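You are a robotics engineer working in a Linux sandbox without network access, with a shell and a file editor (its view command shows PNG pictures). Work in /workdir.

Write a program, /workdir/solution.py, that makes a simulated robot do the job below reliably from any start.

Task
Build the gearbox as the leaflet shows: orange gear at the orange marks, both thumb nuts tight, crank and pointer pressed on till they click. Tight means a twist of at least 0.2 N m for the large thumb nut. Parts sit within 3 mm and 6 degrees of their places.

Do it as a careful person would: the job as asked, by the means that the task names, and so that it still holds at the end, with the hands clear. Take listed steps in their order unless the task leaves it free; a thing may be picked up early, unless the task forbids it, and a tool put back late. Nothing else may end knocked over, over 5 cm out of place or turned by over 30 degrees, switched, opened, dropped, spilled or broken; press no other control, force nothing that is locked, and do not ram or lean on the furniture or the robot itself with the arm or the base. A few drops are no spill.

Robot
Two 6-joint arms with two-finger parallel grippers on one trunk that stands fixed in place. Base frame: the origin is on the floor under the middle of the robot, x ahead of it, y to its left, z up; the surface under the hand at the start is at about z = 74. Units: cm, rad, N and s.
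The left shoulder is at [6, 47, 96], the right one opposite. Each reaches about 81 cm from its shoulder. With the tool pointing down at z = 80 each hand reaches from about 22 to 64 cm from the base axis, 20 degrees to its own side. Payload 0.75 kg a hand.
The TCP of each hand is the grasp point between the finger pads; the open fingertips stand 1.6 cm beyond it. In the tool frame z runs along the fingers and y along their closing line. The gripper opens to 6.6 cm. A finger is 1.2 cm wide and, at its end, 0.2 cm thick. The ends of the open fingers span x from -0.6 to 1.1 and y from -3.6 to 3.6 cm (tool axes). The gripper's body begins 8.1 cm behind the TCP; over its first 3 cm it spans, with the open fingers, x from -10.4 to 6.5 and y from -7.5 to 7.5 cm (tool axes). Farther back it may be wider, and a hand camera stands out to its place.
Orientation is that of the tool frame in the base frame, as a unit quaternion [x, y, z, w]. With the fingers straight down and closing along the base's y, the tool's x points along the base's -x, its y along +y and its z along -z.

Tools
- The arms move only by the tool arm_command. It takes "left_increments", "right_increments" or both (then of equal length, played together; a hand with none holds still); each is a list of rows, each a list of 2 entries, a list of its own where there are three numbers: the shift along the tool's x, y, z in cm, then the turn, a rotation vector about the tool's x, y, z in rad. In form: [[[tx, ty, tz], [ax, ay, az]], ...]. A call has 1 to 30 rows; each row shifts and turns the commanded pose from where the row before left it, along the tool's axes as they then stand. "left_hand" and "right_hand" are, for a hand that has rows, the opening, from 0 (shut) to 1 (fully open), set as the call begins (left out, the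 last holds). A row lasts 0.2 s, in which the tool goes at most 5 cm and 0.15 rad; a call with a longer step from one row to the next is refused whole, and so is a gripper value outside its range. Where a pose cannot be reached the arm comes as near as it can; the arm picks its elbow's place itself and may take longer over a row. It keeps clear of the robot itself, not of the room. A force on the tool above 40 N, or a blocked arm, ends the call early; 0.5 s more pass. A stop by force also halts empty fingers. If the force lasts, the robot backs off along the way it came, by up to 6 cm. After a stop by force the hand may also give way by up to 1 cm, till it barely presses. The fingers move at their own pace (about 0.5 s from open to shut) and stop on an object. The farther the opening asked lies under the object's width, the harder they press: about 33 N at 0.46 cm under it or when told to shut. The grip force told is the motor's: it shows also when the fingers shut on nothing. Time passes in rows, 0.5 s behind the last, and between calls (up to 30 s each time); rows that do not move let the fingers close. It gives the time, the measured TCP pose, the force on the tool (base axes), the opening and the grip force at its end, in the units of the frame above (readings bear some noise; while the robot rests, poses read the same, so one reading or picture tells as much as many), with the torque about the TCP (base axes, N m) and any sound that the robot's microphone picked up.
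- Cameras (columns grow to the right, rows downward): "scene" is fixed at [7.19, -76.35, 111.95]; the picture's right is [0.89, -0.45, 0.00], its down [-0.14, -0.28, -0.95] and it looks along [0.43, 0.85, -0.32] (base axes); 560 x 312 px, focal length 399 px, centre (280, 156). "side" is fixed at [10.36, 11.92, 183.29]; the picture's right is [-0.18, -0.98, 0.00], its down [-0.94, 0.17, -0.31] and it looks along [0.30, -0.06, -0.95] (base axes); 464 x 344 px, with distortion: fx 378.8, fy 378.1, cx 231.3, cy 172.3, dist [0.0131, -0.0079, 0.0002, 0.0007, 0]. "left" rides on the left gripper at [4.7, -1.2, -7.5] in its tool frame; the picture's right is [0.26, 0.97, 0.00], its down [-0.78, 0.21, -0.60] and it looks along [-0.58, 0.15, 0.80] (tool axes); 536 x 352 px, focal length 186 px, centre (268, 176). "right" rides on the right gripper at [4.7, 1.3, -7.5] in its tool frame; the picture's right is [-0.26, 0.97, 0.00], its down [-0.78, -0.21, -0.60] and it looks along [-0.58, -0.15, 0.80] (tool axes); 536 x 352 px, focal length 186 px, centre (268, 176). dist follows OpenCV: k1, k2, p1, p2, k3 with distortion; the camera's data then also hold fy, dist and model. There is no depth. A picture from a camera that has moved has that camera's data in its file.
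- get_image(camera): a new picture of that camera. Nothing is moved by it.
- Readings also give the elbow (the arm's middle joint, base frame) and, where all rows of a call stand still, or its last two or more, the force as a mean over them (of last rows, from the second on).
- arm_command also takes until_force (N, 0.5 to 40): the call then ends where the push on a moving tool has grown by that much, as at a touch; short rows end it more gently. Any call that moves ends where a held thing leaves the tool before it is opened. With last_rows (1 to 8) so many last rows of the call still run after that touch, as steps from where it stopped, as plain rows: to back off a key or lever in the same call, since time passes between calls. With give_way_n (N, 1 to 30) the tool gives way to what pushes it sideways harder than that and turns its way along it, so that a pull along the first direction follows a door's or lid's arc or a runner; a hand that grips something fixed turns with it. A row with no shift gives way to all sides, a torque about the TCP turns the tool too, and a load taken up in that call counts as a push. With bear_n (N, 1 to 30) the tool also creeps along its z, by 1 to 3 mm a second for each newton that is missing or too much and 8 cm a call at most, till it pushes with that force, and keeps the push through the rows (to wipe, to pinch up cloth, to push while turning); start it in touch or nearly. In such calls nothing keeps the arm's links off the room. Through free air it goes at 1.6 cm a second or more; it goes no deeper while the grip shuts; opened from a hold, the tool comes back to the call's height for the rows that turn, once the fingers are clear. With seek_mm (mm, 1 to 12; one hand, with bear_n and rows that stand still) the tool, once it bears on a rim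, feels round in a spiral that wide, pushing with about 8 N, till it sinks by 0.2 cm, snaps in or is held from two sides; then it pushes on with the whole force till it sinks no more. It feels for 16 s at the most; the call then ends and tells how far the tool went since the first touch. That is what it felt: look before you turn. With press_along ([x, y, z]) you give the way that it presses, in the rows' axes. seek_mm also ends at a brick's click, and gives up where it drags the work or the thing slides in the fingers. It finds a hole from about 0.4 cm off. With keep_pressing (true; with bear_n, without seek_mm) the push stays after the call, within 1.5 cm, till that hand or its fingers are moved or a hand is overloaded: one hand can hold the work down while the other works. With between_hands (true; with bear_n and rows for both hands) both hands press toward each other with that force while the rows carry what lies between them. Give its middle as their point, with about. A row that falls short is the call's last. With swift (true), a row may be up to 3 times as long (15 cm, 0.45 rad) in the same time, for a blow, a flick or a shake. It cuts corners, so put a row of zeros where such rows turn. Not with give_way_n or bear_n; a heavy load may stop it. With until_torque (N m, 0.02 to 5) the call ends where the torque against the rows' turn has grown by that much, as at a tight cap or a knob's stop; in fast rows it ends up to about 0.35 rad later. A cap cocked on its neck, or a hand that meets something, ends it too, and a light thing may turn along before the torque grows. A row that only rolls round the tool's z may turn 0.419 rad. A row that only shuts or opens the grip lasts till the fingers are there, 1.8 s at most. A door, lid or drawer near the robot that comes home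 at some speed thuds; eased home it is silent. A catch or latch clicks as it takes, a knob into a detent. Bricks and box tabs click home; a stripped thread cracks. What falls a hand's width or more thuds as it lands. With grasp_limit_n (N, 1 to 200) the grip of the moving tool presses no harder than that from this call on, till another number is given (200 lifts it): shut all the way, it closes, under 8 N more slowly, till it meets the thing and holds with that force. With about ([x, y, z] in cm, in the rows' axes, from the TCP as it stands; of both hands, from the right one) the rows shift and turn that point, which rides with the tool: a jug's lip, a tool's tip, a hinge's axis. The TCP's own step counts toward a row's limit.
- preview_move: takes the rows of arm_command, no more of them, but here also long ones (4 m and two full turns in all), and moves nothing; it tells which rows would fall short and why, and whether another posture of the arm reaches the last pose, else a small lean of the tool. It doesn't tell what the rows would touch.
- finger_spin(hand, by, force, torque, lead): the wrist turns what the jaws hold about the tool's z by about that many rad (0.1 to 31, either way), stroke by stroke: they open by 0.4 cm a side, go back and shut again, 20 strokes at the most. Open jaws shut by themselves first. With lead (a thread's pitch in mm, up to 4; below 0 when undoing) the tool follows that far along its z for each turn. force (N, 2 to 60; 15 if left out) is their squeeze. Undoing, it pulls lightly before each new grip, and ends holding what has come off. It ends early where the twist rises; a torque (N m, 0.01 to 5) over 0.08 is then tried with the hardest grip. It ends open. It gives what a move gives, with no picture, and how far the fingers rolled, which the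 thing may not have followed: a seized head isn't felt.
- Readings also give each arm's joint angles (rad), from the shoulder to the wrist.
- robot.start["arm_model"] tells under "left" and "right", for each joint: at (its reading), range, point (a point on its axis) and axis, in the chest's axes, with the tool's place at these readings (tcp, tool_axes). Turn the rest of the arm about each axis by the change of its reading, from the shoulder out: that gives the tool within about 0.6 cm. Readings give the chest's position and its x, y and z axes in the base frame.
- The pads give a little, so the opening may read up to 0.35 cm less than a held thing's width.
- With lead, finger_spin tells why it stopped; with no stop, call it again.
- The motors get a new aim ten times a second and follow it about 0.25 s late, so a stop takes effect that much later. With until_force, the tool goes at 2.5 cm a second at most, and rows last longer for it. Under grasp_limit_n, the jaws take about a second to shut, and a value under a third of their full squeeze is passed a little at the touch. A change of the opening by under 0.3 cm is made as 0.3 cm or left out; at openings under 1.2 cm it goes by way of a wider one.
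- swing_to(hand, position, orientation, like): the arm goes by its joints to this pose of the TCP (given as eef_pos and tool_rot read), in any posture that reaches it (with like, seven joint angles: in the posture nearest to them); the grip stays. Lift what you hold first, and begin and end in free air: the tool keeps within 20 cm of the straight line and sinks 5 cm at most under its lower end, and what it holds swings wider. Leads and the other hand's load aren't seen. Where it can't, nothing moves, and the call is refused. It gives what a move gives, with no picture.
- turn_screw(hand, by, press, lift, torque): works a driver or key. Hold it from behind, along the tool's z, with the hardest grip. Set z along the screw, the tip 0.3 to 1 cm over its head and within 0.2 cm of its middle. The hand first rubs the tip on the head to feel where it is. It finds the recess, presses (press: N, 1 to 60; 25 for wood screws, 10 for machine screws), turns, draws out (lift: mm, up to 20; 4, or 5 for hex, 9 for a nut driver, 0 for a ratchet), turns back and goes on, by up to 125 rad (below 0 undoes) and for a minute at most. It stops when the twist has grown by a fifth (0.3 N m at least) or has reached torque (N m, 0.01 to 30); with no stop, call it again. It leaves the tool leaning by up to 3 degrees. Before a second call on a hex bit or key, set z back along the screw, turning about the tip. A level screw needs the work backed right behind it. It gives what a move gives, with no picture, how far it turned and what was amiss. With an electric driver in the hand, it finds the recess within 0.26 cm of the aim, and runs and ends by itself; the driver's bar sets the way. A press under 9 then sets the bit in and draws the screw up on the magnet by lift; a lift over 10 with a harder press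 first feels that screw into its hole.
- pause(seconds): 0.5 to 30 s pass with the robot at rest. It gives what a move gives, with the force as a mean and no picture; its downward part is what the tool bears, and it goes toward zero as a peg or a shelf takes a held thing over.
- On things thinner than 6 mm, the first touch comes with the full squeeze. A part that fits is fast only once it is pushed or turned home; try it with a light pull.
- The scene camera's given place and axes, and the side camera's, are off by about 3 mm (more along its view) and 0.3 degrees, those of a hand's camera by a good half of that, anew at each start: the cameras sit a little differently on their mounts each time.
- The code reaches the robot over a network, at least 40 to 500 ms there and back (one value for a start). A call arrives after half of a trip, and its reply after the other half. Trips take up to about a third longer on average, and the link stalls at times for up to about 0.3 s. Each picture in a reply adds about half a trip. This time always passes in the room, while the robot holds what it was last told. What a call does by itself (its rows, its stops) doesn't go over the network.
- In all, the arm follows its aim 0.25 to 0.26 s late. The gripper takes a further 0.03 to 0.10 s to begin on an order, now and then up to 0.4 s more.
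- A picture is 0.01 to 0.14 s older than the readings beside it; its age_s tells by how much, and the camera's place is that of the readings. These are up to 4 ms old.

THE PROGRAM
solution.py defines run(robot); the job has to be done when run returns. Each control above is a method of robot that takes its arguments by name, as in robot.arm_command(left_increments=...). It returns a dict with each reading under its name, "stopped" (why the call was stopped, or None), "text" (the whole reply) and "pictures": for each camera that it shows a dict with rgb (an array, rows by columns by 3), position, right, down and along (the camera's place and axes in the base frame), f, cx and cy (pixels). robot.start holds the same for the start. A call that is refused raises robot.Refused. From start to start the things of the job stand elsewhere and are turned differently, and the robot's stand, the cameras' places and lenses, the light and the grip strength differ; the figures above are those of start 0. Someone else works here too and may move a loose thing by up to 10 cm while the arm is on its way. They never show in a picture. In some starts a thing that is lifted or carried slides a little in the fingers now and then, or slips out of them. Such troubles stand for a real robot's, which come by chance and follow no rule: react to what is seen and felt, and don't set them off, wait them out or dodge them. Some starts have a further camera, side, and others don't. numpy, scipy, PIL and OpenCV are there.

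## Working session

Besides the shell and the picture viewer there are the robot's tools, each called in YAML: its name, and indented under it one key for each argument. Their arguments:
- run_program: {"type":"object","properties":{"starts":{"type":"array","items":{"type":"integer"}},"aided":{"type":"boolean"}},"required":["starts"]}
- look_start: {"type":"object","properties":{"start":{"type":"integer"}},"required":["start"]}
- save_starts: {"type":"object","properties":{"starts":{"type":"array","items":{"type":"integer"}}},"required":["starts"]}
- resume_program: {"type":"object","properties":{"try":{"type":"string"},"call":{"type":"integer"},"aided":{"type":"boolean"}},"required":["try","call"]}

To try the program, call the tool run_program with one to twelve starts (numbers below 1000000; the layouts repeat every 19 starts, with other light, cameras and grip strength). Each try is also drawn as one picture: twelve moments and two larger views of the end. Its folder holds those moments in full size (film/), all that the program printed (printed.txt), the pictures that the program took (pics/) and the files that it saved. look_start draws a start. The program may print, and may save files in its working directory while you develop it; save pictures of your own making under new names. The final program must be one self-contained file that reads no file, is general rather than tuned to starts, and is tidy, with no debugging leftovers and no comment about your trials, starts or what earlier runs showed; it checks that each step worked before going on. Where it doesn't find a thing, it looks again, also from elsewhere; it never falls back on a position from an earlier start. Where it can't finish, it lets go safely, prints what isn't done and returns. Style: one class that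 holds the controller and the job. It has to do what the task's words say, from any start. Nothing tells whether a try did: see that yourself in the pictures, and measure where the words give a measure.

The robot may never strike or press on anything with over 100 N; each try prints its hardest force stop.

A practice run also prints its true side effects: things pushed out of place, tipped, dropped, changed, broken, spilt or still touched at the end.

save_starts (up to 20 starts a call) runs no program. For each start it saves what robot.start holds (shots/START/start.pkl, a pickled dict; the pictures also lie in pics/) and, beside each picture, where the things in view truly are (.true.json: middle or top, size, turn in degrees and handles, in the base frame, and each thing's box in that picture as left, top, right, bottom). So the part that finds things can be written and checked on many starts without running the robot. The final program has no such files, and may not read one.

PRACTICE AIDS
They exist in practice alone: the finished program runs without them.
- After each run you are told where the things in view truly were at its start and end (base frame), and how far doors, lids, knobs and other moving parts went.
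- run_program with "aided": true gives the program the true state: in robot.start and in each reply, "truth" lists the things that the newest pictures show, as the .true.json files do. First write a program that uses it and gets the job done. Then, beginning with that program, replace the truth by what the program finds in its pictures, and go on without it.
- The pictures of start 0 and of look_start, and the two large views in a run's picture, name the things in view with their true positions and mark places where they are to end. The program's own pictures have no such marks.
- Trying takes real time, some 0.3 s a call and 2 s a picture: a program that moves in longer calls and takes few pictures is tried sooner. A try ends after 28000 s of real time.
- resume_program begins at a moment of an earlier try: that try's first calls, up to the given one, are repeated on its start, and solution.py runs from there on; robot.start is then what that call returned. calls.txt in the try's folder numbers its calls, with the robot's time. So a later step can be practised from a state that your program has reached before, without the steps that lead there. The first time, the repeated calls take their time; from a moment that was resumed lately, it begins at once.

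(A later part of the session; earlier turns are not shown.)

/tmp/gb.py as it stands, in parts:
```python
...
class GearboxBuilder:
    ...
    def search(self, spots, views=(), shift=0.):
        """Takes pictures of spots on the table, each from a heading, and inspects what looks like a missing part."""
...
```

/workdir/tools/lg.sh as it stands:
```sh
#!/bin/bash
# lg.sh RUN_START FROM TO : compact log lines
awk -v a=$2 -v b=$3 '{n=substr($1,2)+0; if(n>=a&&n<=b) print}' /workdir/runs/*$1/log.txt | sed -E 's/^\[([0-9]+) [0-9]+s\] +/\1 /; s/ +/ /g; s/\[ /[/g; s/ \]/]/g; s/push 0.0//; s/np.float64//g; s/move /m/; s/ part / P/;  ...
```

```bash
cd /workdir; tools/lg.sh 029_start77 0 475 120 | grep -E " mr|!!" | awk '{print}' | cut -c1-70 | tail -75
```

```text
53 mr n=9 e[-0.6 -1.2 0.1] F [-6 -1 -1]  
55 mr n=9 e[0.2 0.3 1.6] F [5 0 0]  
57 mr n=11 e[-0 0.1 1.3] F [3 1 1]  
59 mr n=12 e[0.3 -0.4 0.5] F [2 -0 1]  
61 mr n=15 e[-0.4 0.2 0.5] F [2 1 1]  
63 mr n=11 e[-0.6 -0.1 -0.8] F [-1 -2 -0]  
69 mr n=18 e[-0.1 0.2 0.9] F [3 1 1]  
99 mr n=15 e[-1.1 -1 -1.1] F [-2 -2 0]  
101 mr n=23 e[-0.3 0.2 -0.3] F [-4 -1 -0]  
103 mr n=22 e[1.1 0.6 0.5] F [3 1 -1]  
105 mr n=23 e[-0.8 -0.2 -1.1] F [-3 -0 -0]  
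107 mr n=17 e[0.5 0.2 0.1] F [3 2 -1]  
109 mr n=15 e[-0.5 0.5 -1] F [-2 -1 -0]  
111 mr n=20 e[0.5 -0.3 -0.7] F [0 1 2]  
113 mr n=24 e[-0.5 0.3 -1.2] F [-3 -1 -0]  
115 mr n=25 e[0.2 -0.6 -0.5] F [-1 -2 1]  
117 mr n=24 e[-0.3 0.1 -1.5] F [-2 -1 -0]  
120 mr n=33 e[0.3 0.8 0.6] F [1 -0 1]  
122 mr n=7 e[0.9 -0.6 0.7] F [-1 -3 1]  
124 mr n=4 e[0 -0.5 -0.4] F [-2 -3 2]  
127 mr n=7 e[0.2 0.5 -0.1] F [2 3 -2]  P[20.05 -4.33 3.4] [0 0]
130 mr n=37 e[-0.9 -0.9 -1] F [-1 -1 1]  P[-6.15 -0.27 3.89] [0 0]
132 mr n=3 e[-0.9 -0.7 -0.4] F [-4 -4 1]  P[-5.94 -0.1 2.47] [-0 0]
134 mr n=4 e[-1 0.1 0.2] F [-3 -3 1]  P[-6.03 -0.1 2.05] [0.01 0.01]
135 mr n=17 e[-0.2 -0.8 -0.3] F [-3 -5 4] push 2.0 P[-5.92 -0.03 1.98]
136 mr n=17 e[-0.3 -0.8 0.3] F [-4 -4 3] push 2.0 P[-5.92 -0.04 1.97] 
137 mr n=17 e[-0.3 -0.7 0.2] F [-3 -4 3] push 2.0 P[-5.93 -0.04 1.94] 
139 mr n=4 e[1.3 0.6 1.3] F [3 3 -2]  P[-5.82 -0.02 2.93] [-0.15 0.1]
140 mr n=7 e[-0.3 0.2 -1] F [4 4 -4]  P[-6.03 -0.01 2.43] [0 0]
142 mr n=3 e[0.4 0 0.3] F [2 0 1]  P[-6.02 0.02 2.07] [0 0.01]
143 !! arm_command stopped in row 4 (right hand): the held thing left 
144 mr n=7 e[-0.2 -0.8 -4.7] F [0 2 -2]  
146 mr n=25 e[1.2 -1.3 -0.7] F [0 -0 1]  
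148 mr n=21 e[-0.3 -0.6 -2.2] F [1 2 1]  
150 mr n=27 e[0.7 -0.5 -0.3] F [3 1 0]  
207 mr n=25 e[1.2 0.3 0.9] F [1 0 2]  
209 mr n=8 e[-0.5 0.6 -0.1] F [-3 -2 2]  
211 mr n=4 e[-0.4 0.5 0.1] F [-3 -2 1]  
214 mr n=7 e[-0.3 -0.4 -0.1] F [2 1 -3]  P[20.16 -10.39 3.33] [-0 -0]
217 mr n=38 e[-0.3 -0.4 0.3] F [1 1 1]  P[-2.01 -0.06 3.86] [-0 0]
219 mr n=4 e[-0.7 -0.9 -1.1] F [-4 -5 2]  P[-1.91 -0.08 2.38] [-0.01 0
221 mr n=2 e[-0.8 -0 -0.2] F [-1 -2 -1]  P[-2.01 -0.08 2.48] [-0 0]
223 mr n=2 e[0.2 1.8 1.7] F [1 2 -1]  P[-2.19 0.05 2.68] [0.01 -0.01]
225 mr n=2 e[-0.1 -0.6 0.6] F [3 3 -0]  P[-1.94 -0.02 2.55] [-0 0]
227 mr n=4 e[0 0.5 0.3] F [-4 -7 0]  P[-2.05 0.01 2.06] [-0 -0]
228 mr n=17 e[0 -0.6 -2.1] F [4 6 -1] push 2.0 P[-1.95 -0.02 1.8] [0 0
229 mr n=17 e[-0.6 -0.8 -1.1] F [3 6 -0] push 2.0 P[-1.94 -0.08 1.66] 
231 mr n=2 e[-0.1 -0.1 -0] F [2 5 -8]  P[-1.94 -0.08 1.67] [0.01 -0]
233 mr n=4 e[0.5 -0.8 -0.8] F [4 6 -3]  
236 mr n=30 e[0.4 -0.2 0.5] F [1 1 1]  
238 mr n=8 e[0.6 -0.7 0.2] F [1 1 2]  
240 mr n=4 e[0 0.9 -0.1] F [0 -1 0]  
243 mr n=7 e[-1.1 -0.3 -0.1] F [0 0 -2]  P[25.48 -4.42 3.35] [-0 0.01]
246 mr n=34 e[0.4 -0.8 -0.3] F [2 2 0]  P[2.16 -0.01 3.76] [-0 -0]
248 mr n=3 e[0.4 -1 -0.3] F [-0 -1 2]  P[2.11 0.03 2.48] [-0 0]
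250 mr n=2 e[0.2 0.1 0.3] F [2 3 -1]  P[1.99 0.02 2.53] [0 -0]
252 mr n=4 e[-0.3 1 0.8] F [-1 -0 1]  P[1.9 -0.01 2.11] [0 -0]
253 mr n=17 e[-1 -0.6 -2.6] F [4 7 -2] push 2.0 P[2.03 -0.12 1.82] [0.
254 mr n=17 e[-0.7 -0.3 -1.2] F [4 6 0] push 2.0 P[2.01 -0.09 1.66] [0
256 mr n=2 e[-0.2 0.1 0] F [2 4 -7]  P[2.01 -0.08 1.69] [0.02 -0.01]
258 mr n=4 e[0.6 0.6 1.8] F [-1 -1 -2]  
261 mr n=27 e[0.6 0.5 1.1] F [1 0 0]  
263 mr n=8 e[0 0.2 0.3] F [-2 -3 1]  
265 mr n=4 e[1.4 1.2 0.4] F [0 -0 1]  
266 mr n=2 e[-0.1 0.3 -0.8] F [0 0 1]  
269 mr n=7 e[0.2 0.5 0.3] F [2 3 -2]  P[25.19 -10.45 3.35] [0 -0]
271 mr n=27 e[-0.7 0.8 0.4] F [0 0 1]  P[5.79 -0.17 3.93] [-0 0]
273 mr n=4 e[0.4 0.3 1.4] F [-2 -1 1]  P[5.99 0.05 2.64] [-0.01 -0]
275 mr n=4 e[-0.2 -0.8 -0.8] F [-2 -2 2]  P[6.09 -0.03 1.95] [-0.01 -0
276 mr n=17 e[-1.6 -1.4 -1.8] F [0 3 1] push 2.0 P[6.1 -0.22 1.73] [0 
277 mr n=17 e[-0.3 -1.9 0.1] F [0 3 3] push 2.0 P[6.16 -0.1 1.73] [0.0
279 mr n=2 e[0.1 -0.1 -0.2] F [2 4 -3]  P[6.08 0.05 1.72] [0.01 0.03]
281 mr n=4 e[-1.7 2.7 1.1] F [4 6 -2]  
294 mr n=31 e[17.3 -5.8 -0.9] F [2 1 1]  
475 mr n=26 e[-3.5 -4.1 1.8] F [1 1 0]  
```

```bash
cd /workdir; tools/lg.sh 029_start77 274 296 170; cat > solution.py <<'E'
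def run(robot):
    print(robot.start['text'])
E
```

```text
274 look r bear:1.0
275 mr n=4 e[-0.2 -0.8 -0.8] F [-2 -2 2]  P[6.09 -0.03 1.95] [-0.01 -0]
275 work 0.24 0.0
276 mr n=17 e[-1.6 -1.4 -1.8] F [0 3 1] push 2.0 P[6.1 -0.22 1.73] [0 0.02]
276 work 0.24 0.0
277 mr n=17 e[-0.3 -1.9 0.1] F [0 3 3] push 2.0 P[6.16 -0.1 1.73] [0.01 0.02]
278 look r bear:1.0
278 RELEASE bearing in base [6.08 0.06 1.73] axis [0.008 0.027] | est [47.27 0.54 76.12] | true ([46.7, 0.3, 76.1], 2, [75.7, 76.6])
279 mr n=2 e[0.1 -0.1 -0.2] F [2 4 -3]  P[6.08 0.05 1.72] [0.01 0.03]
281 mr n=4 e[-1.7 2.7 1.1] F [4 6 -2]  
282 look r 
282 BEFORE SEAT bearing in base [6.08 0.07 1.7] axis [0.01 0.024] | est [47.23 0.54 76.1] | true ([46.7, 0.3, 76.1], 2, [75.7, 76.6])
282 DONE 3 in 23 calls sup 1.0 bearing in base [6.08 0.07 1.7] axis [0.01 0.024] | est [47.23 0.54 76.1] | true ([46.7, 0.3, 76.1], 2, [75.7, 76.6])
282 SAVED s4 282
282 === STEP 4 orange gear
282 TAKE orange gear left cost 0.0 grip 0.0 final True at [61 43.7 78.6] tilt 1
283 ml n=23 e[-0.3 0.6 0.8] F [-5 0 -0]  
284 look l 
285 ml n=7 e[-0.7 0.5 -0.2] F [-0 -1 2]  
286 look l 
287 ml n=5 e[-1 0.8 0.5] F [1 0 1]  
288 ml n=2 e[0.9 -0.3 -0.4] F [-1 -0 0]  
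289 look l 
291 ml n=7 e[-0.1 0.2 -0.2] F [1 -0 -2]  P[-35.46 18.38 2.49] [0 -0.01]
292 look l oran:1.0
292 in hand [-0.15 0.04 0.03] [0 -0] open 0.82
294 mr n=31 e[17.3 -5.8 -0.9] F [2 1 1]  
295 ml n=29 e[-0.3 -0.8 0.9] F [0 0 1]  P[-5.96 -2.32 4.04] [0 0]
296 look l oran:0.9
```

resume_program:
  try: "029_start77"
  call: 281

```text
start 77: the program ran to its end; ended at 666 s after 0 calls; force stops 0; side effects: none; picture: runs/036_start77/film.png
truly, at the start (base frame, cm): gearbox base middle [46.0, 6.3, 79.0], turned -82.0 degrees; orange gear shaft middle [61.0, 43.3, 78.6], turned -111.0 degrees; blue gear shaft middle [39.5, 27.3, 78.2], turned -11.0 degrees; yellow gear shaft middle [39.3, 46.4, 77.8], turned 96.0 degrees; green gear shaft middle [63.9, 34.1, 78.6], turned 0.0 degrees; red-sealed bearing middle [44.5, -14.3, 75.3], turned -85.0 degrees; red-sealed bearing middle [44.9, -19.3, 75.3], turned -85.0 degrees; red-sealed bearing middle [45.3, -24.3, 75.3], turned -85.0 degrees; red-sealed bearing middle [45.7, -29.3, 75.3], turned -85.0 degrees; red-sealed bearing middle [38.3, -14.8, 75.3], turned -85.0 degrees; red-sealed bearing middle [38.7, -19.8, 75.3], turned -85.0 degrees; red-sealed bearing middle [39.1, -24.8, 75.3], turned -85.0 degrees; red-sealed bearing middle [39.5, -29.8, 75.3], turned -85.0 degrees; bearing bridge middle [51.6, -23.8, 75.8], turned -85.0 degrees; pillar sleeve middle [28.8, 25.2, 76.5], turned 21.0 degrees; pillar sleeve middle [35.3, 9.0, 76.5], turned 74.0 degrees
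truly, at the end (base frame, cm): gearbox base middle [46.1, 6.3, 79.0], turned -84.0 degrees; orange gear shaft middle [61.0, 43.3, 78.6], turned -111.0 degrees; blue gear shaft middle [39.5, 27.3, 78.2], turned -11.0 degrees; yellow gear shaft middle [39.3, 46.4, 77.8], turned 96.0 degrees; green gear shaft middle [63.9, 34.1, 78.6], turned 0.0 degrees; red-sealed bearing middle [45.5, 12.2, 76.1], turned 5.0 degrees; red-sealed bearing middle [46.3, 4.3, 76.0], turned -145.0 degrees; red-sealed bearing middle [45.3, -24.3, 75.3], turned -85.0 degrees; red-sealed bearing middle [45.7, -29.3, 75.3], turned -85.0 degrees; red-sealed bearing middle [45.9, 8.2, 76.0], turned 179.0 degrees; red-sealed bearing middle [46.7, 0.3, 76.1], turned -42.0 degrees; red-sealed bearing middle [39.1, -24.8, 75.3], turned -85.0 degrees; red-sealed bearing middle [39.5, -29.8, 75.3], turned -85.0 degrees; bearing bridge middle [51.6, -23.8, 75.8], turned -85.0 degrees; pillar sleeve middle [28.8, 25.2, 76.5], turned 21.0 degrees; pillar sleeve middle [35.3, 9.0, 76.5], turned 74.0 degrees
time: 665.6
left_eef_pos: [29.97, 44.3, 98.02]
left_tool_rot: [0.061, 0.998, 0.016, 0.003]
left_wrist_force: [-0.2, 0.5, -1.3]
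left_torque: [0.02, 0.0, 0.02]
left_opening: 3.61
left_grasp_force: 0.1
left_joint angles: [0.14, -0.353, 0.0, 2.201, -0.033, 1.292, 0.024]
left_elbow: [1.3, 47.7, 126.19]
right_eef_pos: [46.9, 0.64, 80.46]
right_tool_rot: [0.043, 0.951, -0.01, 0.307]
right_wrist_force: [3.4, 5.0, -2.5]
right_torque: [0.03, 0.01, -0.01]
right_opening: 3.48
right_grasp_force: 0.1
right_joint angles: [1.028, 1.005, 0.0, 0.918, -0.661, 1.016, 1.417]
right_elbow: [20.7, -22.6, 107.0]
right joints allow a turn about the tool's z of: [1.571, -4.363]
chest position: [0.0, -0.02, 95.99]
chest axes: [[1.0, 0.0, 0.0], [0.0, 1.0, 0.0], [0.0, 0.0, 1.0]]
```

```bash
cd /workdir; python - <<'E'
import re,glob,numpy as np
for f in sorted(glob.glob('runs/02[6-9]_*/log.txt')):
    E=[];big=[]
    for l in open(f):
        m=re.search(r'^\[(\d+).*move (\w) n=(\d+) err \[(.*?)\].*push 0.0',l)
        if m and int(m[3])>=11:
            e=np.linalg.norm([float(x) for x in m[4].split()]); E.append(e)
            if e>3.5: big.append(f'{m[1]}{m[2]}:{e:.0f}')
    print(f[5:16],len(E),np.percentile(E,[50,90]).round(1),' '.join(big[:12]),len(big))
E
```

```text
026_start43 2 [1.3 1.4]  0
026_start47 2 [1.1 1.2]  0
027_start57 50 [1.4 2.1] 13r:4 1
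027_start58 51 [1.  1.7]  0
027_start59 50 [1.  1.9] 13r:5 24l:5 2
027_start60 50 [1.2 2.2] 18l:4 1
027_start61 50 [1.6 2.5]  0
027_start62 54 [0.8 1.6]  0
027_start63 58 [1.2 2.1] 79l:5 1
027_start64 53 [0.9 1.5]  0
027_start65 60 [1.  1.6]  0
027_start66 53 [1.2 2.2] 76l:4 1
028_start67 51 [1.2 2.1]  0
028_start68 69 [1.1 1.6] 24l:5 1
028_start69 54 [1.  1.5] 24l:6 1
028_start70 61 [1.  1.9] 24l:4 1
028_start71 51 [1.  1.8]  0
028_start72 57 [0.9 1.8]  0
028_start73 63 [1.4 2.1] 59r:4 1
028_start74 60 [1.1 1.7] 24l:6 1
028_start75 61 [1.2 1.9]  0
029_start76 144 [1.6 2.9] 57r:4 129r:5 551r:6 670l:4 1300l:4 1347l:4 6
029_start77 157 [ 1.3 11.1] 294r:18 475r:6 526r:9 549r:9 551r:11 553r:10 555r:9 557r:10 573r:9 575r:10 577r:9 579r:9 58
029_start78 122 [1.5 2.9] 501l:5 627r:4 709l:13 828l:6 916l:4 1092l:12 1094l:20 7
029_start79 148 [1.4 2.3] 228l:4 448l:4 2
029_start80 131 [1.2 2.4] 538l:4 1065l:4 1165l:4 3
029_start81 133 [1.6 3.6] 24l:5 28l:4 131r:4 483r:8 517r:7 569l:4 582l:4 608l:4 635l:4 662l:6 676l:4 701r:5 17
029_start82 158 [1.4 2.6] 80l:7 771l:5 899l:4 3
029_start83 146 [1.9 3.5] 13r:5 146r:4 290r:20 298l:7 314r:52 320l:5 322l:5 609l:5 668l:4 710r:4 726l:6 761l:4 15
029_start84 161 [1.7 4.2] 24l:6 131r:9 133r:4 484r:5 679l:4 697l:4 731r:4 732r:7 734r:5 735r:4 737r:4 739r:6 25
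029_start85 145 [1.4 2.4] 570l:4 744r:5 896r:11 909r:17 935r:9 963r:19 991r:18 1176l:7 1189r:4 9
```

```bash
cd /workdir; tools/lg.sh 029_start83 268 324 125 | grep -v "look"; echo; tools/lg.sh 029_start81 465 520 100 | grep -E " mr|!!|TAKE"
```

```text
268 mr n=5 e[-1.2 -0.7 -4.2] F [-5 -5 1]  
270 mr n=2 e[1.8 1.6 -0.3] F [3 4 0]  
272 mr n=3 e[-2 -2.3 -8.2] F [0 0 3] push 2.0 tip [-2.23 0.99 2.71]
273 mr n=4 e[-2.3 -2.8 -0.7] F [0 -1 20] push 18.0 tip [-2.04 0.64 2.64]
273 work 0 0.22
274 mr n=9 e[-3.3 -3.7 0.2] F [-3 -6 21] push 18.0 tip [-2.12 0.8 2.63]
275 mr n=4 e[1.5 2.4 2.1] F [3 3 -2]  
276 mr n=2 e[0.2 -0 -2.5] F [1 2 -2]  
277 mr n=3 e[0.8 1.2 -1.7] F [2 3 -1]  
278 PRINT The bearing does not sit right; trying again.
278 RETRY bearing lost False stayed False
278 TAKE bearing right cost 1.48 grip 29.0 final True at [49.8 1.3 76.9] tilt 5
279 mr n=6 e[-0.1 0.1 2.1] F [-2 -1 -2]  
281 mr n=9 e[0.3 0.2 1.1] F [1 1 2]  
283 mr n=9 e[-1 1.6 -0.7] F [0 -1 1]  
285 mr n=4 e[0.2 0.4 0.3] F [0 -1 1]  
288 mr n=7 e[-4 -4.2 -24.3] F [6 8 -12]  P[-1.65 -0.6 1.79] [-0.05 0.04]
289 in hand [-0.05 -0.03 -0.04] [-0.01 0.02] open 2.46
290 !! arm_command stopped in row 6 (right hand): the arm was blocked; the commanded pose is now the measured one {'stopped i
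290 mr n=16 e[-16.4 -8.7 -7.3] F [2 2 1]  P[-1.46 -2.02 3.19] [-0.09 0.1]
290 LOSE bearing
290 PRINT Setback: the bearing slipped out of the fingers; trying again.
291 mr n=6 e[-1.8 -1.8 -8.6] F [1 -0 -2]  
293 mr n=13 e[1 -0.5 1.4] F [4 5 -0]  
294 REFIT bearing [0 0 0] [0 0 0]
294 LOSE bearing
294 RETRY bearing lost True stayed False
295 mr n=24 e[0.1 0.7 0.1] F [3 1 0]  
296 ml n=21 e[-2 -2.5 -0.9] F [-3 4 -1]  
298 ml n=13 e[-0.2 -0.9 6.7] F [2 -2 -0]  
299 CAND bearing [([47, 3], 0.69), ([49, -1], 0.6), ([47, 7], 0.01)]
300 ml n=16 e[-1.7 -1 1.4] F [3 -4 -1]  
302 ml n=19 e[-1.8 0.1 -0.5] F [-3 3 -0]  
303 INSPECT bearing [46.7 3 75.1] -> [([46.5, 2.9, 75.7], 1, (0.86), True, (0.94))]
303 TAKE bearing right cost 5.95 grip 36.0 final True at [46.5 2.9 75.7] tilt 1
304 ml n=22 e[-0.8 -0.7 0.1] F [2 -1 1]  
305 mr n=26 e[-0.5 1.2 1.6] F [-0 1 0]  
307 mr n=7 e[-0.8 0.9 -0.2] F [2 -0 1]  
309 mr n=4 e[-0.1 0.9 0.6] F [-0 1 3]  
312 mr n=7 e[-6.8 -4.8 -22.9] F [7 6 -10]  P[-4.81 -3.06 1.86] [0.02 -0.02]
313 in hand [-0.08 -0.04 -0.05] [-0.03 0] open 2.46
314 !! arm_command stopped in row 6 (right hand): the arm was blocked; the commanded pose is now the measured one {'stopped i
314 mr n=28 e[-48.4 1.6 -17.8] F [-3 -6 6]  P[-4.1 -5.08 1.67] [0 0.08]
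316 !! arm_command stopped in row 5 (right hand): the held thing left the tool; the commanded pose is now the measured one {'
316 LOSE bearing
316 PRINT Setback: the bearing slipped out of the fingers; trying again.
316 RETRY bearing lost True stayed False
317 mr n=2 e[0.4 -1.1 -4.4] F [1 -0 -2]  
319 mr n=22 e[0.2 -1.2 1.4] F [3 1 0]  
320 ml n=21 e[-3.8 -3.2 -1.2] F [-2 3 -0]  
322 ml n=12 e[-4 -2.8 -1.4] F [2 -4 -0]  
323 CAND bearing [([43, 0], 0.55), ([46, -3], 0.52), ([44, 4], 0.08), ([41, 3], 0.03)]
324 ml n=20 e[1.1 0.6 -0.9] F [2 -1 1]  

465 mr n=3 e[-0.2 0.2 0.1] F [-0 0 1]  P[10.18 -0.02 2.29] [0 0]
466 mr n=2 e[0.2 0.3 0.3] F [-1 -0 2]  P[10.15 0.03 2.28] [0 -0]
468 mr n=8 e[0.5 -0.2 1.2] F [1 1 -1]  
469 TAKE bridge right cost 1.42 grip 22.0 final True at [55.8 -30 75.9] tilt 0
470 mr n=3 e[-0.1 -0.5 0.7] F [0 1 -2]  
471 mr n=19 e[-0 -0.7 -1.5] F [-0 0 0]  
473 mr n=8 e[-1.3 1.4 -2.2] F [-0 -1 0]  
475 mr n=3 e[-2.3 -0 -3.5] F [-2 0 1]  
476 mr n=2 e[-1.3 0.8 -1.7] F [3 2 -1]  
477 mr n=2 e[-0.7 0.7 -0.9] F [4 0 -3]  
478 mr n=2 e[0.2 0.5 0.3] F [4 1 -2]  
481 mr n=7 e[1.2 0.8 -1.3] F [1 0 -3]  P[30.07 10.69 3.7] [0 -0]
483 mr n=21 e[-5.3 -1.2 -5.5] F [-2 -4 0]  P[0.12 -0.63 11.34] [-0.01 0.01]
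485 mr n=4 e[-1.2 -1.5 -3.1] F [-2 -2 -0]  P[0.17 -0.14 9.95] [-0 0]
487 mr n=2 e[-0.2 -0.5 -1.4] F [-1 -0 -0]  P[0.06 -0.03 10.11] [-0 0]
489 mr n=2 e[-0.5 1.9 4.6] F [5 5 -2]  P[-0.22 -0.04 10.7] [0.01 -0.01]
491 mr n=2 e[0.7 -1.7 1.5] F [-3 -3 -0]  P[0.16 0.07 10.39] [0 -0]
493 mr n=3 e[-2.1 -0.4 -0.6] F [-4 -5 0]  P[0.05 -0.22 10.02] [-0 0]
494 mr n=3 e[0.1 -0.9 0.6] F [-5 -2 -0]  P[0.1 0.01 9.84] [-0 0]
495 mr n=3 e[-1.2 -0.2 -1.6] F [1 -0 1]  P[0.02 -0.13 9.31] [-0 0]
496 mr n=2 e[-0.4 -0.2 -0.9] F [-5 -4 0]  P[0.04 -0.05 9.11] [-0 0]
498 mr n=4 e[-0.7 -0.6 -3.3] F [4 4 -0]  P[0.08 -0.08 8.3] [-0 0.01]
499 mr n=2 e[-0.9 -1.4 -3] F [-1 -0 -0]  P[0.13 -0.1 7.83] [-0 0]
500 mr n=3 e[-0.4 -0.9 -0.1] F [-4 -5 -0]  P[0.09 -0.04 7.62] [-0 0]
501 mr n=3 e[-0.1 -0.7 0.4] F [-3 -4 1]  P[0.08 0 7.22] [-0 -0]
504 mr n=8 e[0 -0.5 0.5] F [1 0 -2]  
505 TAKE bearing right cost 2.88 grip 29.0 final True at [43.4 -29 75.3] tilt 0
506 mr n=2 e[0 -0.4 0.6] F [0 1 -2]  
507 mr n=21 e[1.3 -0.1 -0.9] F [1 1 1]  
509 mr n=7 e[-0.6 1.1 -2] F [-1 -1 1]  
511 mr n=3 e[-0.5 1.6 -1.8] F [-1 -0 2]  
512 mr n=2 e[0.5 0.3 -0.8] F [1 1 -2]  
515 mr n=7 e[0.4 -0.4 -0.7] F [1 0 -2]  P[29.56 -1.79 3.3] [-0 -0]
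517 mr n=26 e[-4.2 -0.9 -5.5] F [-4 -6 -0]  P[-5.9 -0.51 11.57] [-0.01 0.01]
519 mr n=3 e[-0.5 -1.6 -2.7] F [1 2 1]  P[-5.69 -0.13 10.4] [-0 0]
```

```bash
cd /workdir; for s in 76 82 79; do echo "== $s"; grep -E "STEP 1[5-8]|strokes|RECHECK|PRINT|DONE 1[5-8]|until|twist has|torque" runs/029_start$s/log.txt | sed -E 's/ +/ /g; s/in base//' | awk '$0 ~ /STEP 15/ {p=1} p' | cut -c1-170 | head -40; done
```

```text
== 76
[964 1501s] === STEP 15 thumb nut
[1015 1574s] strokes left [ 0. 230. 200.]
[1099 1763s] !! arm_command stopped in row 23 (left hand): the torque grew by the amount asked; the commanded pose is now the measured one {'stopped in row 23 (left hand)
[1134 1796s] DONE 15 in 170 calls sup 0.91 thumb nut  [-10.22 -0.04 8.15] axis [ 0.002 -0.003] | est [40.52 14.65 82.8 ] | true None
[1134 1796s] === STEP 16 thumb nut
[1168 1837s] strokes right [ 0. 130. 200.]
[1264 2049s] !! arm_command stopped in row 26 (right hand): the torque grew by the amount asked; the commanded pose is now the measured one {'stopped in row 26 (right han
[1299 2083s] DONE 16 in 165 calls sup 0.87 thumb nut  [10.17 -0.08 8.14] axis [-0. -0.001] | est [44.82 -5.32 82.78] | true None
[1299 2083s] === STEP 17 pointer
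[1345 2143s] DONE 17 in 46 calls sup 0.84 pointer  [6.01 0.01 9.28] axis [0.004 0.001] | est [44.15 -1.97 84.06] | true None
[1345 2143s] === STEP 18 crank
[1386 2193s] DONE 18 in 41 calls sup 0.85 crank  [-6.02 -0.26 9.44] axis [-0.006 0.008] | est [40.68 11.34 85.31] | true None
[1386 2193s] RECHECK
[1386 2193s] strokes left [ 29. 340. 100.]
[1395 2208s] !! arm_command stopped in row 3 (left hand): the torque grew by the amount asked; the commanded pose is now the measured one {'stopped in row 3 (left hand)':
== 82
[1228 2229s] === STEP 15 thumb nut
[1279 2319s] strokes left [ 0. 190. 200.]
[1370 2542s] !! arm_command stopped in row 24 (left hand): the torque grew by the amount asked; the commanded pose is now the measured one {'stopped in row 24 (left hand)
[1403 2584s] DONE 15 in 175 calls sup 0.97 thumb nut  [-10.22 -0.08 8.15] axis [-0.001 -0.002] | est [51.48 26.63 82.8 ] | true None
[1403 2584s] === STEP 16 thumb nut
[1452 2671s] strokes left [ 29. 250. 120.]
[1605 2940s] !! arm_command stopped in row 17 (left hand): the torque grew by the amount asked; the commanded pose is now the measured one {'stopped in row 17 (left hand)
[1642 2985s] DONE 16 in 239 calls sup 0.98 thumb nut  [10.19 -0.04 8.18] axis [ 0.004 -0.01 ] | est [50.33 6.39 82.82] | true None
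[1642 2985s] === STEP 17 pointer
[1674 3035s] DONE 17 in 32 calls sup 0.82 pointer  [ 6.05 -0.06 9.29] axis [-0.03 -0.005] | est [50.78 9.89 84.09] | true None
[1674 3035s] === STEP 18 crank
[1708 3092s] DONE 18 in 34 calls sup 0.88 crank  [-6. -0.21 9.44] axis [-0.004 0.006] | est [50.45 23.52 85.3 ] | true None
[1708 3092s] RECHECK
[1708 3092s] strokes left [ 22. 340. 100.]
== 79
[1015 1865s] === STEP 15 thumb nut
[1067 1954s] strokes left [ 0. 180. 200.]
[1154 2174s] !! arm_command stopped in row 11 (left hand): the torque grew by the amount asked; the commanded pose is now the measured one {'stopped in row 11 (left hand)
[1156 2176s] PRINT Setback: the thumb nut did not get tight; trying again.
[1183 2211s] strokes left [ 0. 180. 200.]
[1193 2228s] !! arm_command stopped in row 2 (left hand): the torque grew by the amount asked; the commanded pose is now the measured one {'stopped in row 2 (left hand)':
[1229 2265s] DONE 15 in 214 calls sup 0.93 thumb nut  [-10.17 -0.04 8.22] axis [0.002 0. ] | est [52.01 15.83 82.87] | true None
[1229 2265s] === STEP 16 thumb nut
[1258 2326s] strokes right [ 8. 110. 170.]
[1356 2556s] !! arm_command stopped in row 18 (right hand): the torque grew by the amount asked; the commanded pose is now the measured one {'stopped in row 18 (right han
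[1389 2598s] DONE 16 in 160 calls sup 0.87 thumb nut  [10.24 -0.08 8.16] axis [-0.002 -0.005] | est [43.67 -2.7 82.81] | true None
[1389 2598s] === STEP 17 pointer
[1426 2657s] PRINT The pointer does not sit right; trying again.
```

```bash
cd /workdir; cat runs/029_start76/printed.txt | tail -5 | cut -c1-600; ls runs/029_start76 | head -40; grep -E "twist" runs/029_start76/log.txt | sed -E 's/^\[([0-9]+) [0-9]+s\] +move . n=([0-9]+).*push ([0-9.]+).*twist/\1 n\2 p\3 tw/' | cut -c1-130 | tail -48
```

```text
[] calls 119 cpu 27 missing [] leaflet True
The bearing does not sit right; trying again.
Setback: the bearing slipped out of the fingers; trying again.
Setback: the bearing slipped out of the fingers; trying again.
calls.txt
film
film.png
insp
log.txt
ov
pics
printed.txt
s0.pkl
s1.pkl
s10.pkl
s11.pkl
s12.pkl
s13.pkl
s14.pkl
s15.pkl
s16.pkl
s17.pkl
s18.pkl
s19.pkl
s2.pkl
s3.pkl
s4.pkl
s5.pkl
s6.pkl
s7.pkl
s8.pkl
s9.pkl
solution.py
survey.pkl
1062 n27 p1.5 tw 0.1 dq6 0.010 open 2.52
1071 n27 p1.5 tw 0.07 dq6 0.011 open 2.52
1078 n27 p1.5 tw 0.06 dq6 0.017 open 2.52
1085 n27 p1.5 tw 0.07 dq6 0.005 open 2.52
1092 n27 p1.5 tw 0.04 dq6 0.010 open 2.52
1099 n27 p1.5 tw -0.29 dq6 0.000 open 2.52
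1113 n3 p3.0 tw 0.39 dq6 0.016 open 2.52 nut None base -79.0
1115 n3 p3.0 tw 0.47 dq6 0.022 open 2.52 nut None base -79.0
1117 n2 p3.0 tw 0.36 dq6 0.017 open 2.52 nut None base -79.0
1119 n3 p3.0 tw 0.33 dq6 0.017 open 2.52 nut None base -79.0
1121 n3 p3.0 tw 0.34 dq6 0.012 open 2.52 nut None base -79.0
1123 n3 p3.0 tw 0.34 dq6 0.016 open 2.48 nut None base -79.0
1125 n2 p3.0 tw 0.37 dq6 0.016 open 2.52 nut None base -79.0
1127 n2 p3.0 tw 0.44 dq6 0.022 open 2.52 nut None base -79.0
1129 n2 p3.0 tw 0.38 dq6 0.019 open 2.52 nut None base -79.0
1131 n2 p3.0 tw 0.32 dq6 0.011 open 2.52 nut None base -79.0
1178 n27 p1.5 tw 0.05 dq6 0.000 open 2.52
1189 n27 p1.5 tw 0.07 dq6 0.002 open 2.52
1198 n27 p1.5 tw 0.04 dq6 0.003 open 2.52
1207 n27 p1.5 tw 0.05 dq6 0.006 open 2.52
1214 n27 p1.5 tw 0.06 dq6 0.001 open 2.52
1223 n27 p1.5 tw 0.1 dq6 -0.001 open 2.52
1232 n27 p1.5 tw 0.06 dq6 0.002 open 2.52
1241 n27 p1.5 tw 0.0 dq6 0.002 open 2.52
1248 n27 p1.5 tw 0.09 dq6 0.002 open 2.52
1257 n27 p1.5 tw 0.1 dq6 0.001 open 2.52
1264 n27 p1.5 tw -0.28 dq6 -0.000 open 2.52
1278 n3 p3.0 tw 0.32 dq6 0.012 open 2.48 nut None base -79.0
1280 n3 p3.0 tw 0.3 dq6 0.017 open 2.52 nut None base -79.0
1282 n2 p3.0 tw 0.36 dq6 0.016 open 2.52 nut None base -79.0
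1284 n3 p3.0 tw 0.42 dq6 0.023 open 2.52 nut None base -79.0
1286 n3 p3.0 tw 0.42 dq6 0.021 open 2.52 nut None base -79.0
1288 n3 p3.0 tw 0.28 dq6 0.019 open 2.52 nut None base -79.0
1290 n2 p3.0 tw 0.38 dq6 0.016 open 2.52 nut None base -79.0
1292 n2 p3.0 tw 0.37 dq6 0.017 open 2.48 nut None base -79.0
1294 n2 p3.0 tw 0.35 dq6 0.017 open 2.52 nut None base -79.0
1296 n2 p3.0 tw 0.37 dq6 0.021 open 2.52 nut None base -79.0
1395 n14 p1.5 tw -0.35 dq6 0.000 open 2.52
1406 n3 p3.0 tw 0.38 dq6 0.022 open 2.52 nut None base -79.0
1408 n3 p3.0 tw 0.42 dq6 0.016 open 2.52 nut None base -79.0
1410 n2 p3.0 tw 0.4 dq6 0.026 open 2.52 nut None base -79.0
1412 n3 p3.0 tw 0.41 dq6 0.028 open 2.52 nut None base -79.0
1414 n3 p3.0 tw 0.44 dq6 0.022 open 2.52 nut None base -79.0
1416 n3 p3.0 tw 0.33 dq6 0.023 open 2.52 nut None base -79.0
1418 n2 p3.0 tw 0.36 dq6 0.017 open 2.52 nut None base -79.0
1420 n2 p3.0 tw 0.47 dq6 0.016 open 2.52 nut None base -79.0
1422 n2 p3.0 tw 0.33 dq6 0.012 open 2.52 nut None base -79.0
1424 n2 p3.0 tw 0.45 dq6 0.013 open 2.52 nut None base -79.0
```

```bash
cd /workdir; python tools/ub.py 11,12,13,14 035_start81; python tools/ub.py 0,1,2,3 029_start76 029_start79 029_start82 029_start83 | cut -c1-700
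```

```text
start81 11 grip29 4:10.03 4:9.96 8:9.90 <527P -5.78,-0.10,9.85 true 9.8 2°> 3:10.98t <532B -5.87,-0.03,9.94 true 9.8 2°> touch4 9:9.79 10:9.81 14:9.73 15:9.72 18:9.45 19:9.32 20:9.29 23:9.25 22:8.65 23:8.40 23:8.32 23:7.97 23:7.79 26:7.75 26:7.73 <582P -5.98,-0.05,7.72 true 7.6 0°> <586D -5.97,-0.04,7.69 true 7.6 0°>
start81 12 grip22 4:8.49 5:8.31 5:8.23 6:8.19 10:8.12 11:8.00 11:7.95 <623P -1.92,-0.12,7.90 true 7.9 1°> 3:8.94t <628B -1.96,-0.10,7.97 true 7.9 1°> touch11 9:7.87 12:7.84 13:7.65 14:7.68 17:7.72 21:7.70 24:7.70 26:7.70 26:7.73 <662P -2.05,-0.16,7.73 true 7.6 0°> <666D -2.03,-0.11,7.67 true 7.6 0°>
start81 13 grip15 4:8.47 5:8.38 6:8.33 7:8.25 8:8.20 9:8.11 12:8.02 12:7.99 12:7.95 <699P 2.01,0.01,7.92 true 7.9 2°> 3:8.67t <704B 2.05,-0.06,8.00 true 7.9 2°> touch15 9:7.93 12:7.89 13:7.90 17:7.87 18:7.72 19:7.71 22:7.69 26:7.68 26:7.79 26:7.83 <737P 2.24,-0.22,7.82 true 7.6 1°> touch11 9:7.71 12:7.73 16:7.71 20:7.71 23:7.72 26:7.74 26:7.81 <771P 2.21,-0.20,7.78 true 7.6 1°> <775D 2.17,-0.14,7.80 true 7.6 0°>
start81 14 grip8 4:10.03 5:9.95 <796P 6.09,-0.01,9.86 true 9.9 1°> 3:10.68t <801B 6.06,-0.33,9.85 true 9.9 4°> touch8 9:9.80 10:9.76 11:9.76 14:9.68 15:9.52 16:9.36 17:8.61 15:8.53 16:7.91 14:7.75 15:7.66 15:7.67 19:7.65 22:7.65 26:7.66 26:7.70 26:7.66 <852P 6.06,-0.05,7.67 true 7.6 1°> <856D 6.06,0.01,7.68 true 7.6 0°>
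start76 0 grip29 <143B -5.84,-0.40,1.57 true 1.7 4°> "The bearing does not sit right; trying again." grip8 <174B -6.06,-0.02,1.67 true 1.7 0°> <174D -6.06,-0.02,1.67 true 1.7 0°>
start76 1 grip22 REFIT REFIT REFIT !! arm_co LOSE "Setback: the bearing slipped out of the finge" REFIT <200B -2.01,-0.01,1.73 true 1.7 6°> 6:2.62t 6:2.50t <221D -1.99,0.01,1.72 true 1.7 3°>
start76 2 grip15 <251B 2.03,-0.00,1.64 true 1.6 0°> <251D 2.03,-0.00,1.64 true 1.6 0°>
start76 3 grip29 !! arm_co LOSE "Setback: the bearing slipped out of the finge" REFIT <282B 6.05,0.06,1.57 true 1.6 1°> <282D 6.05,0.06,1.57 true 1.6 1°>
start79 0 grip0 grip8 <171B -5.96,0.02,1.89 true 1.8 0°> 6:2.64t 6:2.61t <193D -5.95,0.00,1.76 true 1.7 3°>
start79 1 grip0 grip8 <247B -1.92,-0.04,1.78 true 1.7 1°> 6:2.55t 6:2.59t <269D -1.93,-0.03,1.74 true 1.6 1°>
start79 2 grip0 grip15 LOSE "Setback: the bearing is not where it was; try" grip0 grip15 <387B 2.08,-0.34,2.12 true 1.8 4°> 6:3.01t 6:2.93t 10:2.82t 10:2.72t 14:2.65t 14:2.63t <447D 2.00,-0.17,1.75 true 1.6 1°>
start79 3 grip22 <470B 6.01,0.03,1.63 true 1.7 2°> <470D 6.01,0.03,1.63 true 1.7 2°>
start82 0 grip22 grip8 <164B -6.00,-0.02,1.82 true 1.8 1°> 6:2.70t 6:2.70t <186D -6.01,-0.01,1.75 true 1.7 3°>
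start82 1 grip22 <218B -2.03,-0.00,1.84 true 1.8 0°> 6:2.78t 6:2.63t <238D -2.01,-0.01,1.77 true 1.7 4°>
start82 2 grip15 grip8 grip8 <344B 2.06,-0.27,2.32 true 1.9 2°> 6:3.11t 6:3.06t 10:2.95t 10:2.84t 14:2.81t 14:2.63t <406D 2.01,-0.09,1.81 true 1.7 4°>
start82 3 grip8 grip15 <463B 6.03,0.03,1.83 true 1.9 2°> 6:2.68t 6:2.73t 10:2.60t 10:2.60t <503D 5.99,0.01,1.77 true 1.7 1°>
start83 0 grip29 !! arm_co LOSE "Setback: the bearing slipped out of the finge" REFIT <147B -6.03,-0.13,1.80 true 1.7 3°> 6:2.98t 6:2.86t <168D -6.00,-0.04,1.74 true 1.7 3°>
start83 1 grip22 REFIT <200B -2.12,0.30,2.53 true 1.8 7°> 6:2.86t 6:2.83t 10:2.66t 10:2.76t 14:2.49t 14:2.71t 18:2.45t !! arm_co 18:2.64t "The bearing does not sit right; trying again." grip29 !! arm_co LOSE "Setback: the bearing slipped out of the finge" REFIT LOSE grip36 !! arm_co !! arm_co LOSE "Setback: the bearing slipped out of the finge" grip22 !! arm_co LOSE "Setback: the bearing slipped out of the finge" grip22 <393B -1.95,0.04,1.66 true 1.7 3°> 6:2.61t 6:2.53t <413D -1.97,0.02,1.66 true 1.7 3°>
start83 2 grip8 LOSE "Setback: the bearing is not where it was; try" grip8 LOSE "Setback: the bearing is not where it was; try" grip8 <475B 2.06,0.09,1.72 true 1.7 7°> 6:2.60t 6:2.54t <493D 2.02,0.02,1.67 true 1.7 3°>
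start83 3 grip8 <546B 5.97,-0.05,1.91 true 1.7 1°> 6:2.74t 6:2.71t 10:2.64t 10:2.63t <588D 6.02,0.01,1.81 true 1.7 1°>
```

```bash
cd /workdir; python - <<'E'
import re,glob,collections
for f in sorted(glob.glob('runs/029_*/log.txt')):
    step=-1; out=[]; n=0
    for l in open(f):
        m=re.search(r'=== STEP (\d+)',l)
        if m: step=int(m[1])
        if ' look ' in l:
            n+=1; m=re.search(r'base:([\d.]+)',l)
            if m and float(m[1])<.45: out.append(f'{l.split()[0][1:]}/s{step}:{m[1]}')
    print(f[5:16],n,len(out),' '.join(out[:25]))
E
grep -h "DONE" runs/029_*/log.txt | sed -E 's/.*DONE ([0-9]+) in ([0-9]+) calls.*/\1 \2/' | awk '{a[$1]=a[$1]" "$2} END{for(k in a) print k":"a[k]}' | sort -n
```

```text
029_start76 424 3 139/s0:0.0 143/s0:0.1 155/s0:0.3
029_start77 278 0 
029_start78 368 32 138/s0:0.4 140/s0:0.2 1093/s11:0.1 1095/s11:0.1 1099/s11:0.3 1101/s11:0.4 1103/s11:0.1 1106/s11:0.2 1109/s11:0.1 1111/s11:0.2 1113/s11:0.2 1116/s11:0.2 1118/s11:0.0 1120/s11:0.0 1125/s11:0.2 1135/s11:0.1 1137/s11:0.2 1139/s11:0.3 1141/s11:0.3 1143/s11:0.2 1145/s11:0.1 1147/s11:0.0 1152/s11:0.2 1162/s11:0.1 1164/s11:0.2
029_start79 464 3 1167/s15:0.3 1171/s15:0.4 1173/s15:0.4
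029_start80 385 2 352/s3:0.1 873/s11:0.4
029_start81 365 0 
029_start82 508 1 1186/s14:0.4
029_start83 462 29 294/s1:0.0 297/s1:0.0 299/s1:0.2 301/s1:0.0 303/s1:0.1 306/s1:0.1 308/s1:0.1 310/s1:0.1 313/s1:0.1 315/s1:0.1 321/s1:0.1 323/s1:0.1 326/s1:0.1 328/s1:0.1 330/s1:0.1 332/s1:0.1 335/s1:0.1 337/s1:0.1 342/s1:0.1 349/s1:0.0 354/s1:0.0 356/s1:0.0 358/s1:0.1 360/s1:0.0 363/s1:0.1
029_start84 375 81 615/s11:0.0 619/s11:0.0 621/s11:0.0 630/s11:0.2 632/s11:0.2 641/s11:0.1 645/s11:0.0 647/s11:0.0 656/s11:0.0 658/s11:0.0 667/s11:0.1 672/s11:0.0 674/s11:0.0 676/s11:0.1 678/s11:0.1 680/s11:0.1 683/s11:0.0 686/s11:0.1 688/s11:0.0 690/s11:0.1 692/s11:0.1 698/s11:0.1 700/s11:0.3 705/s11:0.1 707/s11:0.2
029_start85 366 23 897/s11:0.4 910/s11:0.0 912/s11:0.0 921/s11:0.1 925/s11:0.0 927/s11:0.0 936/s11:0.0 938/s11:0.0 947/s11:0.1 951/s11:0.0 953/s11:0.0 955/s11:0.0 964/s11:0.0 966/s11:0.0 975/s11:0.2 992/s11:0.0 994/s11:0.0 1003/s11:0.2 1007/s11:0.0 1010/s11:0.2 1012/s11:0.3 1014/s11:0.3 1016/s11:0.3
0: 55 86 102 74 51 25 66 50 39 24
1: 47 30 44 76 111 30 52 245 61 24
2: 30 25 49 178 64 25 168 80 28 22
3: 31 23 48 23 106 57 97 95 49 24
4: 37 39 63 30 48 31 35 69 31 33
5: 38 33 30 36 29 31 36 52 27 36
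6: 42 31 34 36 29 32 41 40 34 68
7: 39 30 39 39 63 32 34 42 31 33
8: 36 38 37 35 33 28 41 35 32 30
9: 66 71 56 45 70 58 37 60 57 57
10: 35 27 29 34 36 66 29 36
11: 94 94 82 317
12: 81 94 95
13: 72 42 141
14: 142 65 117
15: 170 214 175
16: 165 160 239
17: 46 32
18: 41 34
```

```bash
cd /workdir; grep -h -c "" /dev/null; for f in runs/0[12]*/log.txt; do grep -A1 -E "left the tool" $f | grep move | sed -E "s#^#${f:5:11} #; s/ +/ /g" | cut -c1-110; done | head -60; echo; grep -h "PRINT" runs/02[6-9]*/log.txt | sed -E 's/.*PRINT //' | sort | uniq -c | sort -rn | head -30
```

```text
0
011_start14 [210 282s] move l n=38 err [-161.1 340. 82.4] F [ 0. 0. -2.] push 0.0 part [-32.4 -14.87 12.1 ] [0
021_start47 [1000 1772s] move r n=30 err [10.5 -2.6 10.9] F [1. 0. 0.] push 2.0 
029_start80 [1251 1987s] move l n=4 err [-0. -0.3 1.7] F [-1. 0. -1.] push 0.0 
029_start80 [1279 2024s] move l n=4 err [-0. -1. 1.8] F [ 0. -1. -1.] push 0.0 

     19 Setback: the bearing slipped out of the fingers; trying again.
     18 The bearing does not sit right; trying again.
     12 Setback: the bearing is not where it was; trying again.
      8 Setback: the bridge did not go over the studs; trying again.
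      7 Setback: the fingers missed the bearing; trying again.
      4 Setback: the bearing did not go over the shaft of the orange gear; trying again.
      1 The pointer does not sit right; trying again.
      1 Setback: the yellow gear is not where it was; trying again.
      1 Setback: the thumb nut did not get tight; trying again.
      1 Setback: the fingers missed the bridge; trying again.
      1 Setback: the bridge is not where it was; trying again.
      1 Setback: the blue gear is not where it was; trying again.
      1 Setback: the bearing did not go over the shaft of the blue gear; trying again.
```

```bash
cd /workdir; for f in runs/0[12]*/log.txt; do grep -B1 -E "left the tool" $f | grep -v '!!' | grep -v '^--' | sed -E "s#^#${f:5:11} #; s/ +/ /g" | cut -c1-120; done | head -50; echo; for s in 76 77 78 79 80 81 82 83 84 85; do grep -B6 "is not where it was" runs/029_start$s/log.txt | grep -E "TAKE|not where" | sed -E "s/^/$s /" | cut -c1-110; done | head -50
```

```text
011_start14 [209 280s] in hand [ 0.108 0.046 -0.028] [-0.006 -0.001] 0.85
015_start43 [165 392s] work 0.24 0.0
015_start52 [144 334s] work 0.24 0.0
015_start52 [229 509s] look l base:0.0
015_start52 [262 574s] look r base:0.2
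015_start52 [291 640s] look r base:0.4
015_start52 [326 710s] move l n=2 err [-0.7 -0.5 1.3] F [-2. 4. 3.] push 0.0 
016_start47 [694 1286s] look r oran:0.7 brid:0.7
016_start47 [792 1459s] in hand [-0.1 0.01 -0.12] [ 0.01 -0. ] open 2.48
021_start47 [999 1762s] opening 0.7
025_start47 [908 1576s] move l n=6 err [-1.8 -0.9 2.9] F [-2. -0. 19.] push 10.902067397050345 part [-5.93 -0.04 9.09] [
029_start76 [193 416s] work 0.24 0.0
029_start76 [275 549s] work 0.24 0.0
029_start77 [142 386s] work 0.24 0.1
029_start78 [123 309s] in hand [ 0.01 -0.01 -0.02] [0. 0.] open 2.49
029_start78 [154 367s] work 0.24 0.1
029_start78 [1129 1944s] move l n=2 err [ 0.9 -0.8 1.4] F [-1. 0. 6.] push 0.0 
029_start78 [1156 1991s] move l n=2 err [2.1 0.1 3.3] F [-3. 6. 14.] push 0.0 
029_start78 [1187 2043s] in hand [-0.12 0.03 -0.09] [ 0.03 -0. ] open 2.49
029_start80 [1000 1598s] look r thum:0.7
029_start80 [1117 1794s] PRINT Setback: the bearing did not go over the shaft of the orange gear; trying again.
029_start80 [1250 1986s] move l n=9 err [1.2 1.2 0.4] F [ 2. -2. 18.] push 22.0 tip [-5.98 0.56 10.01]
029_start80 [1278 2022s] move l n=9 err [2.9 1.6 0.2] F [ 2. -2. 18.] push 22.0 tip [-6.13 0.59 9.96]
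029_start81 [881 1511s] move l n=2 err [ 1.1 -0.3 0. ] F [-1. 1. 2.] push 0.0 
029_start81 [1085 1822s] look l brid:0.6
029_start83 [140 312s] work 0.24 0.0
029_start83 [315 569s] look r base:0.1 cran:0.7 slee:0.5 bear:1.0
029_start83 [349 630s] in hand [-0.16 -0.03 -0.08] [-0.03 -0.01] open 2.44
029_start84 [562 1006s] REFIT bearing [-0.1 0. 0.51] [ -0. -22. -0.]
029_start84 [1099 1913s] in hand [-0.04 0.01 -0.09] [-0.03 0.01] open 2.49
029_start85 [1173 1816s] in hand [-0.06 0. -0.17] [-0. -0.] open 2.45

77 [571 1170s] PRINT Setback: the bridge is not where it was; trying again.
78 [867 1501s] PRINT Setback: the bearing is not where it was; trying again.
78 [1090 1862s] PRINT Setback: the bearing is not where it was; trying again.
79 [300 651s] PRINT Setback: the bearing is not where it was; trying again.
80 [344 649s] TAKE bearing right cost 3.45 grip 0.0 final False at [ 40.2 -17.4  75.3] tilt 0
80 [347 661s] PRINT Setback: the bearing is not where it was; trying again.
80 [980 1564s] PRINT Setback: the bearing is not where it was; trying again.
81 [684 1207s] PRINT Setback: the bearing is not where it was; trying again.
83 [413 725s] TAKE bearing right cost 0.28 grip 8.0 final True at [ 48.9 -24.3  75.2] tilt 0
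83 [415 730s] PRINT Setback: the bearing is not where it was; trying again.
83 [428 759s] TAKE bearing right cost 0.48 grip 8.0 final True at [ 42.6 -24.6  75.2] tilt 0
83 [431 770s] PRINT Setback: the bearing is not where it was; trying again.
83 [657 1107s] TAKE blue gear right cost 0.06 grip 0.0 final True at [33.1  1.  77.7] tilt 0
83 [660 1119s] PRINT Setback: the blue gear is not where it was; trying again.
84 [667 1161s] TAKE bearing left cost 0.89 grip 15.0 final True at [48.9  4.5 83.9] tilt 5
84 [672 1176s] PRINT Setback: the bearing is not where it was; trying again.
84 [764 1378s] TAKE bearing left cost 0.81 grip 15.0 final True at [50.2  5.2 82.6] tilt 4
84 [767 1391s] PRINT Setback: the bearing is not where it was; trying again.
84 [1065 1854s] TAKE bearing left cost 1.62 grip 22.0 final True at [32.8  2.1 81.3] tilt 1
84 [1069 1859s] PRINT Setback: the bearing is not where it was; trying again.
85 [283 538s] TAKE yellow gear left cost 2.85 grip 29.0 final True at [33.1 23.1 77.8] tilt 1
85 [286 550s] PRINT Setback: the yellow gear is not where it was; trying again.
85 [1003 1572s] TAKE bearing right cost 5.36 grip 52.0 final True at [45.2  0.5 82.4] tilt 70
85 [1007 1577s] PRINT Setback: the bearing is not where it was; trying again.
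```

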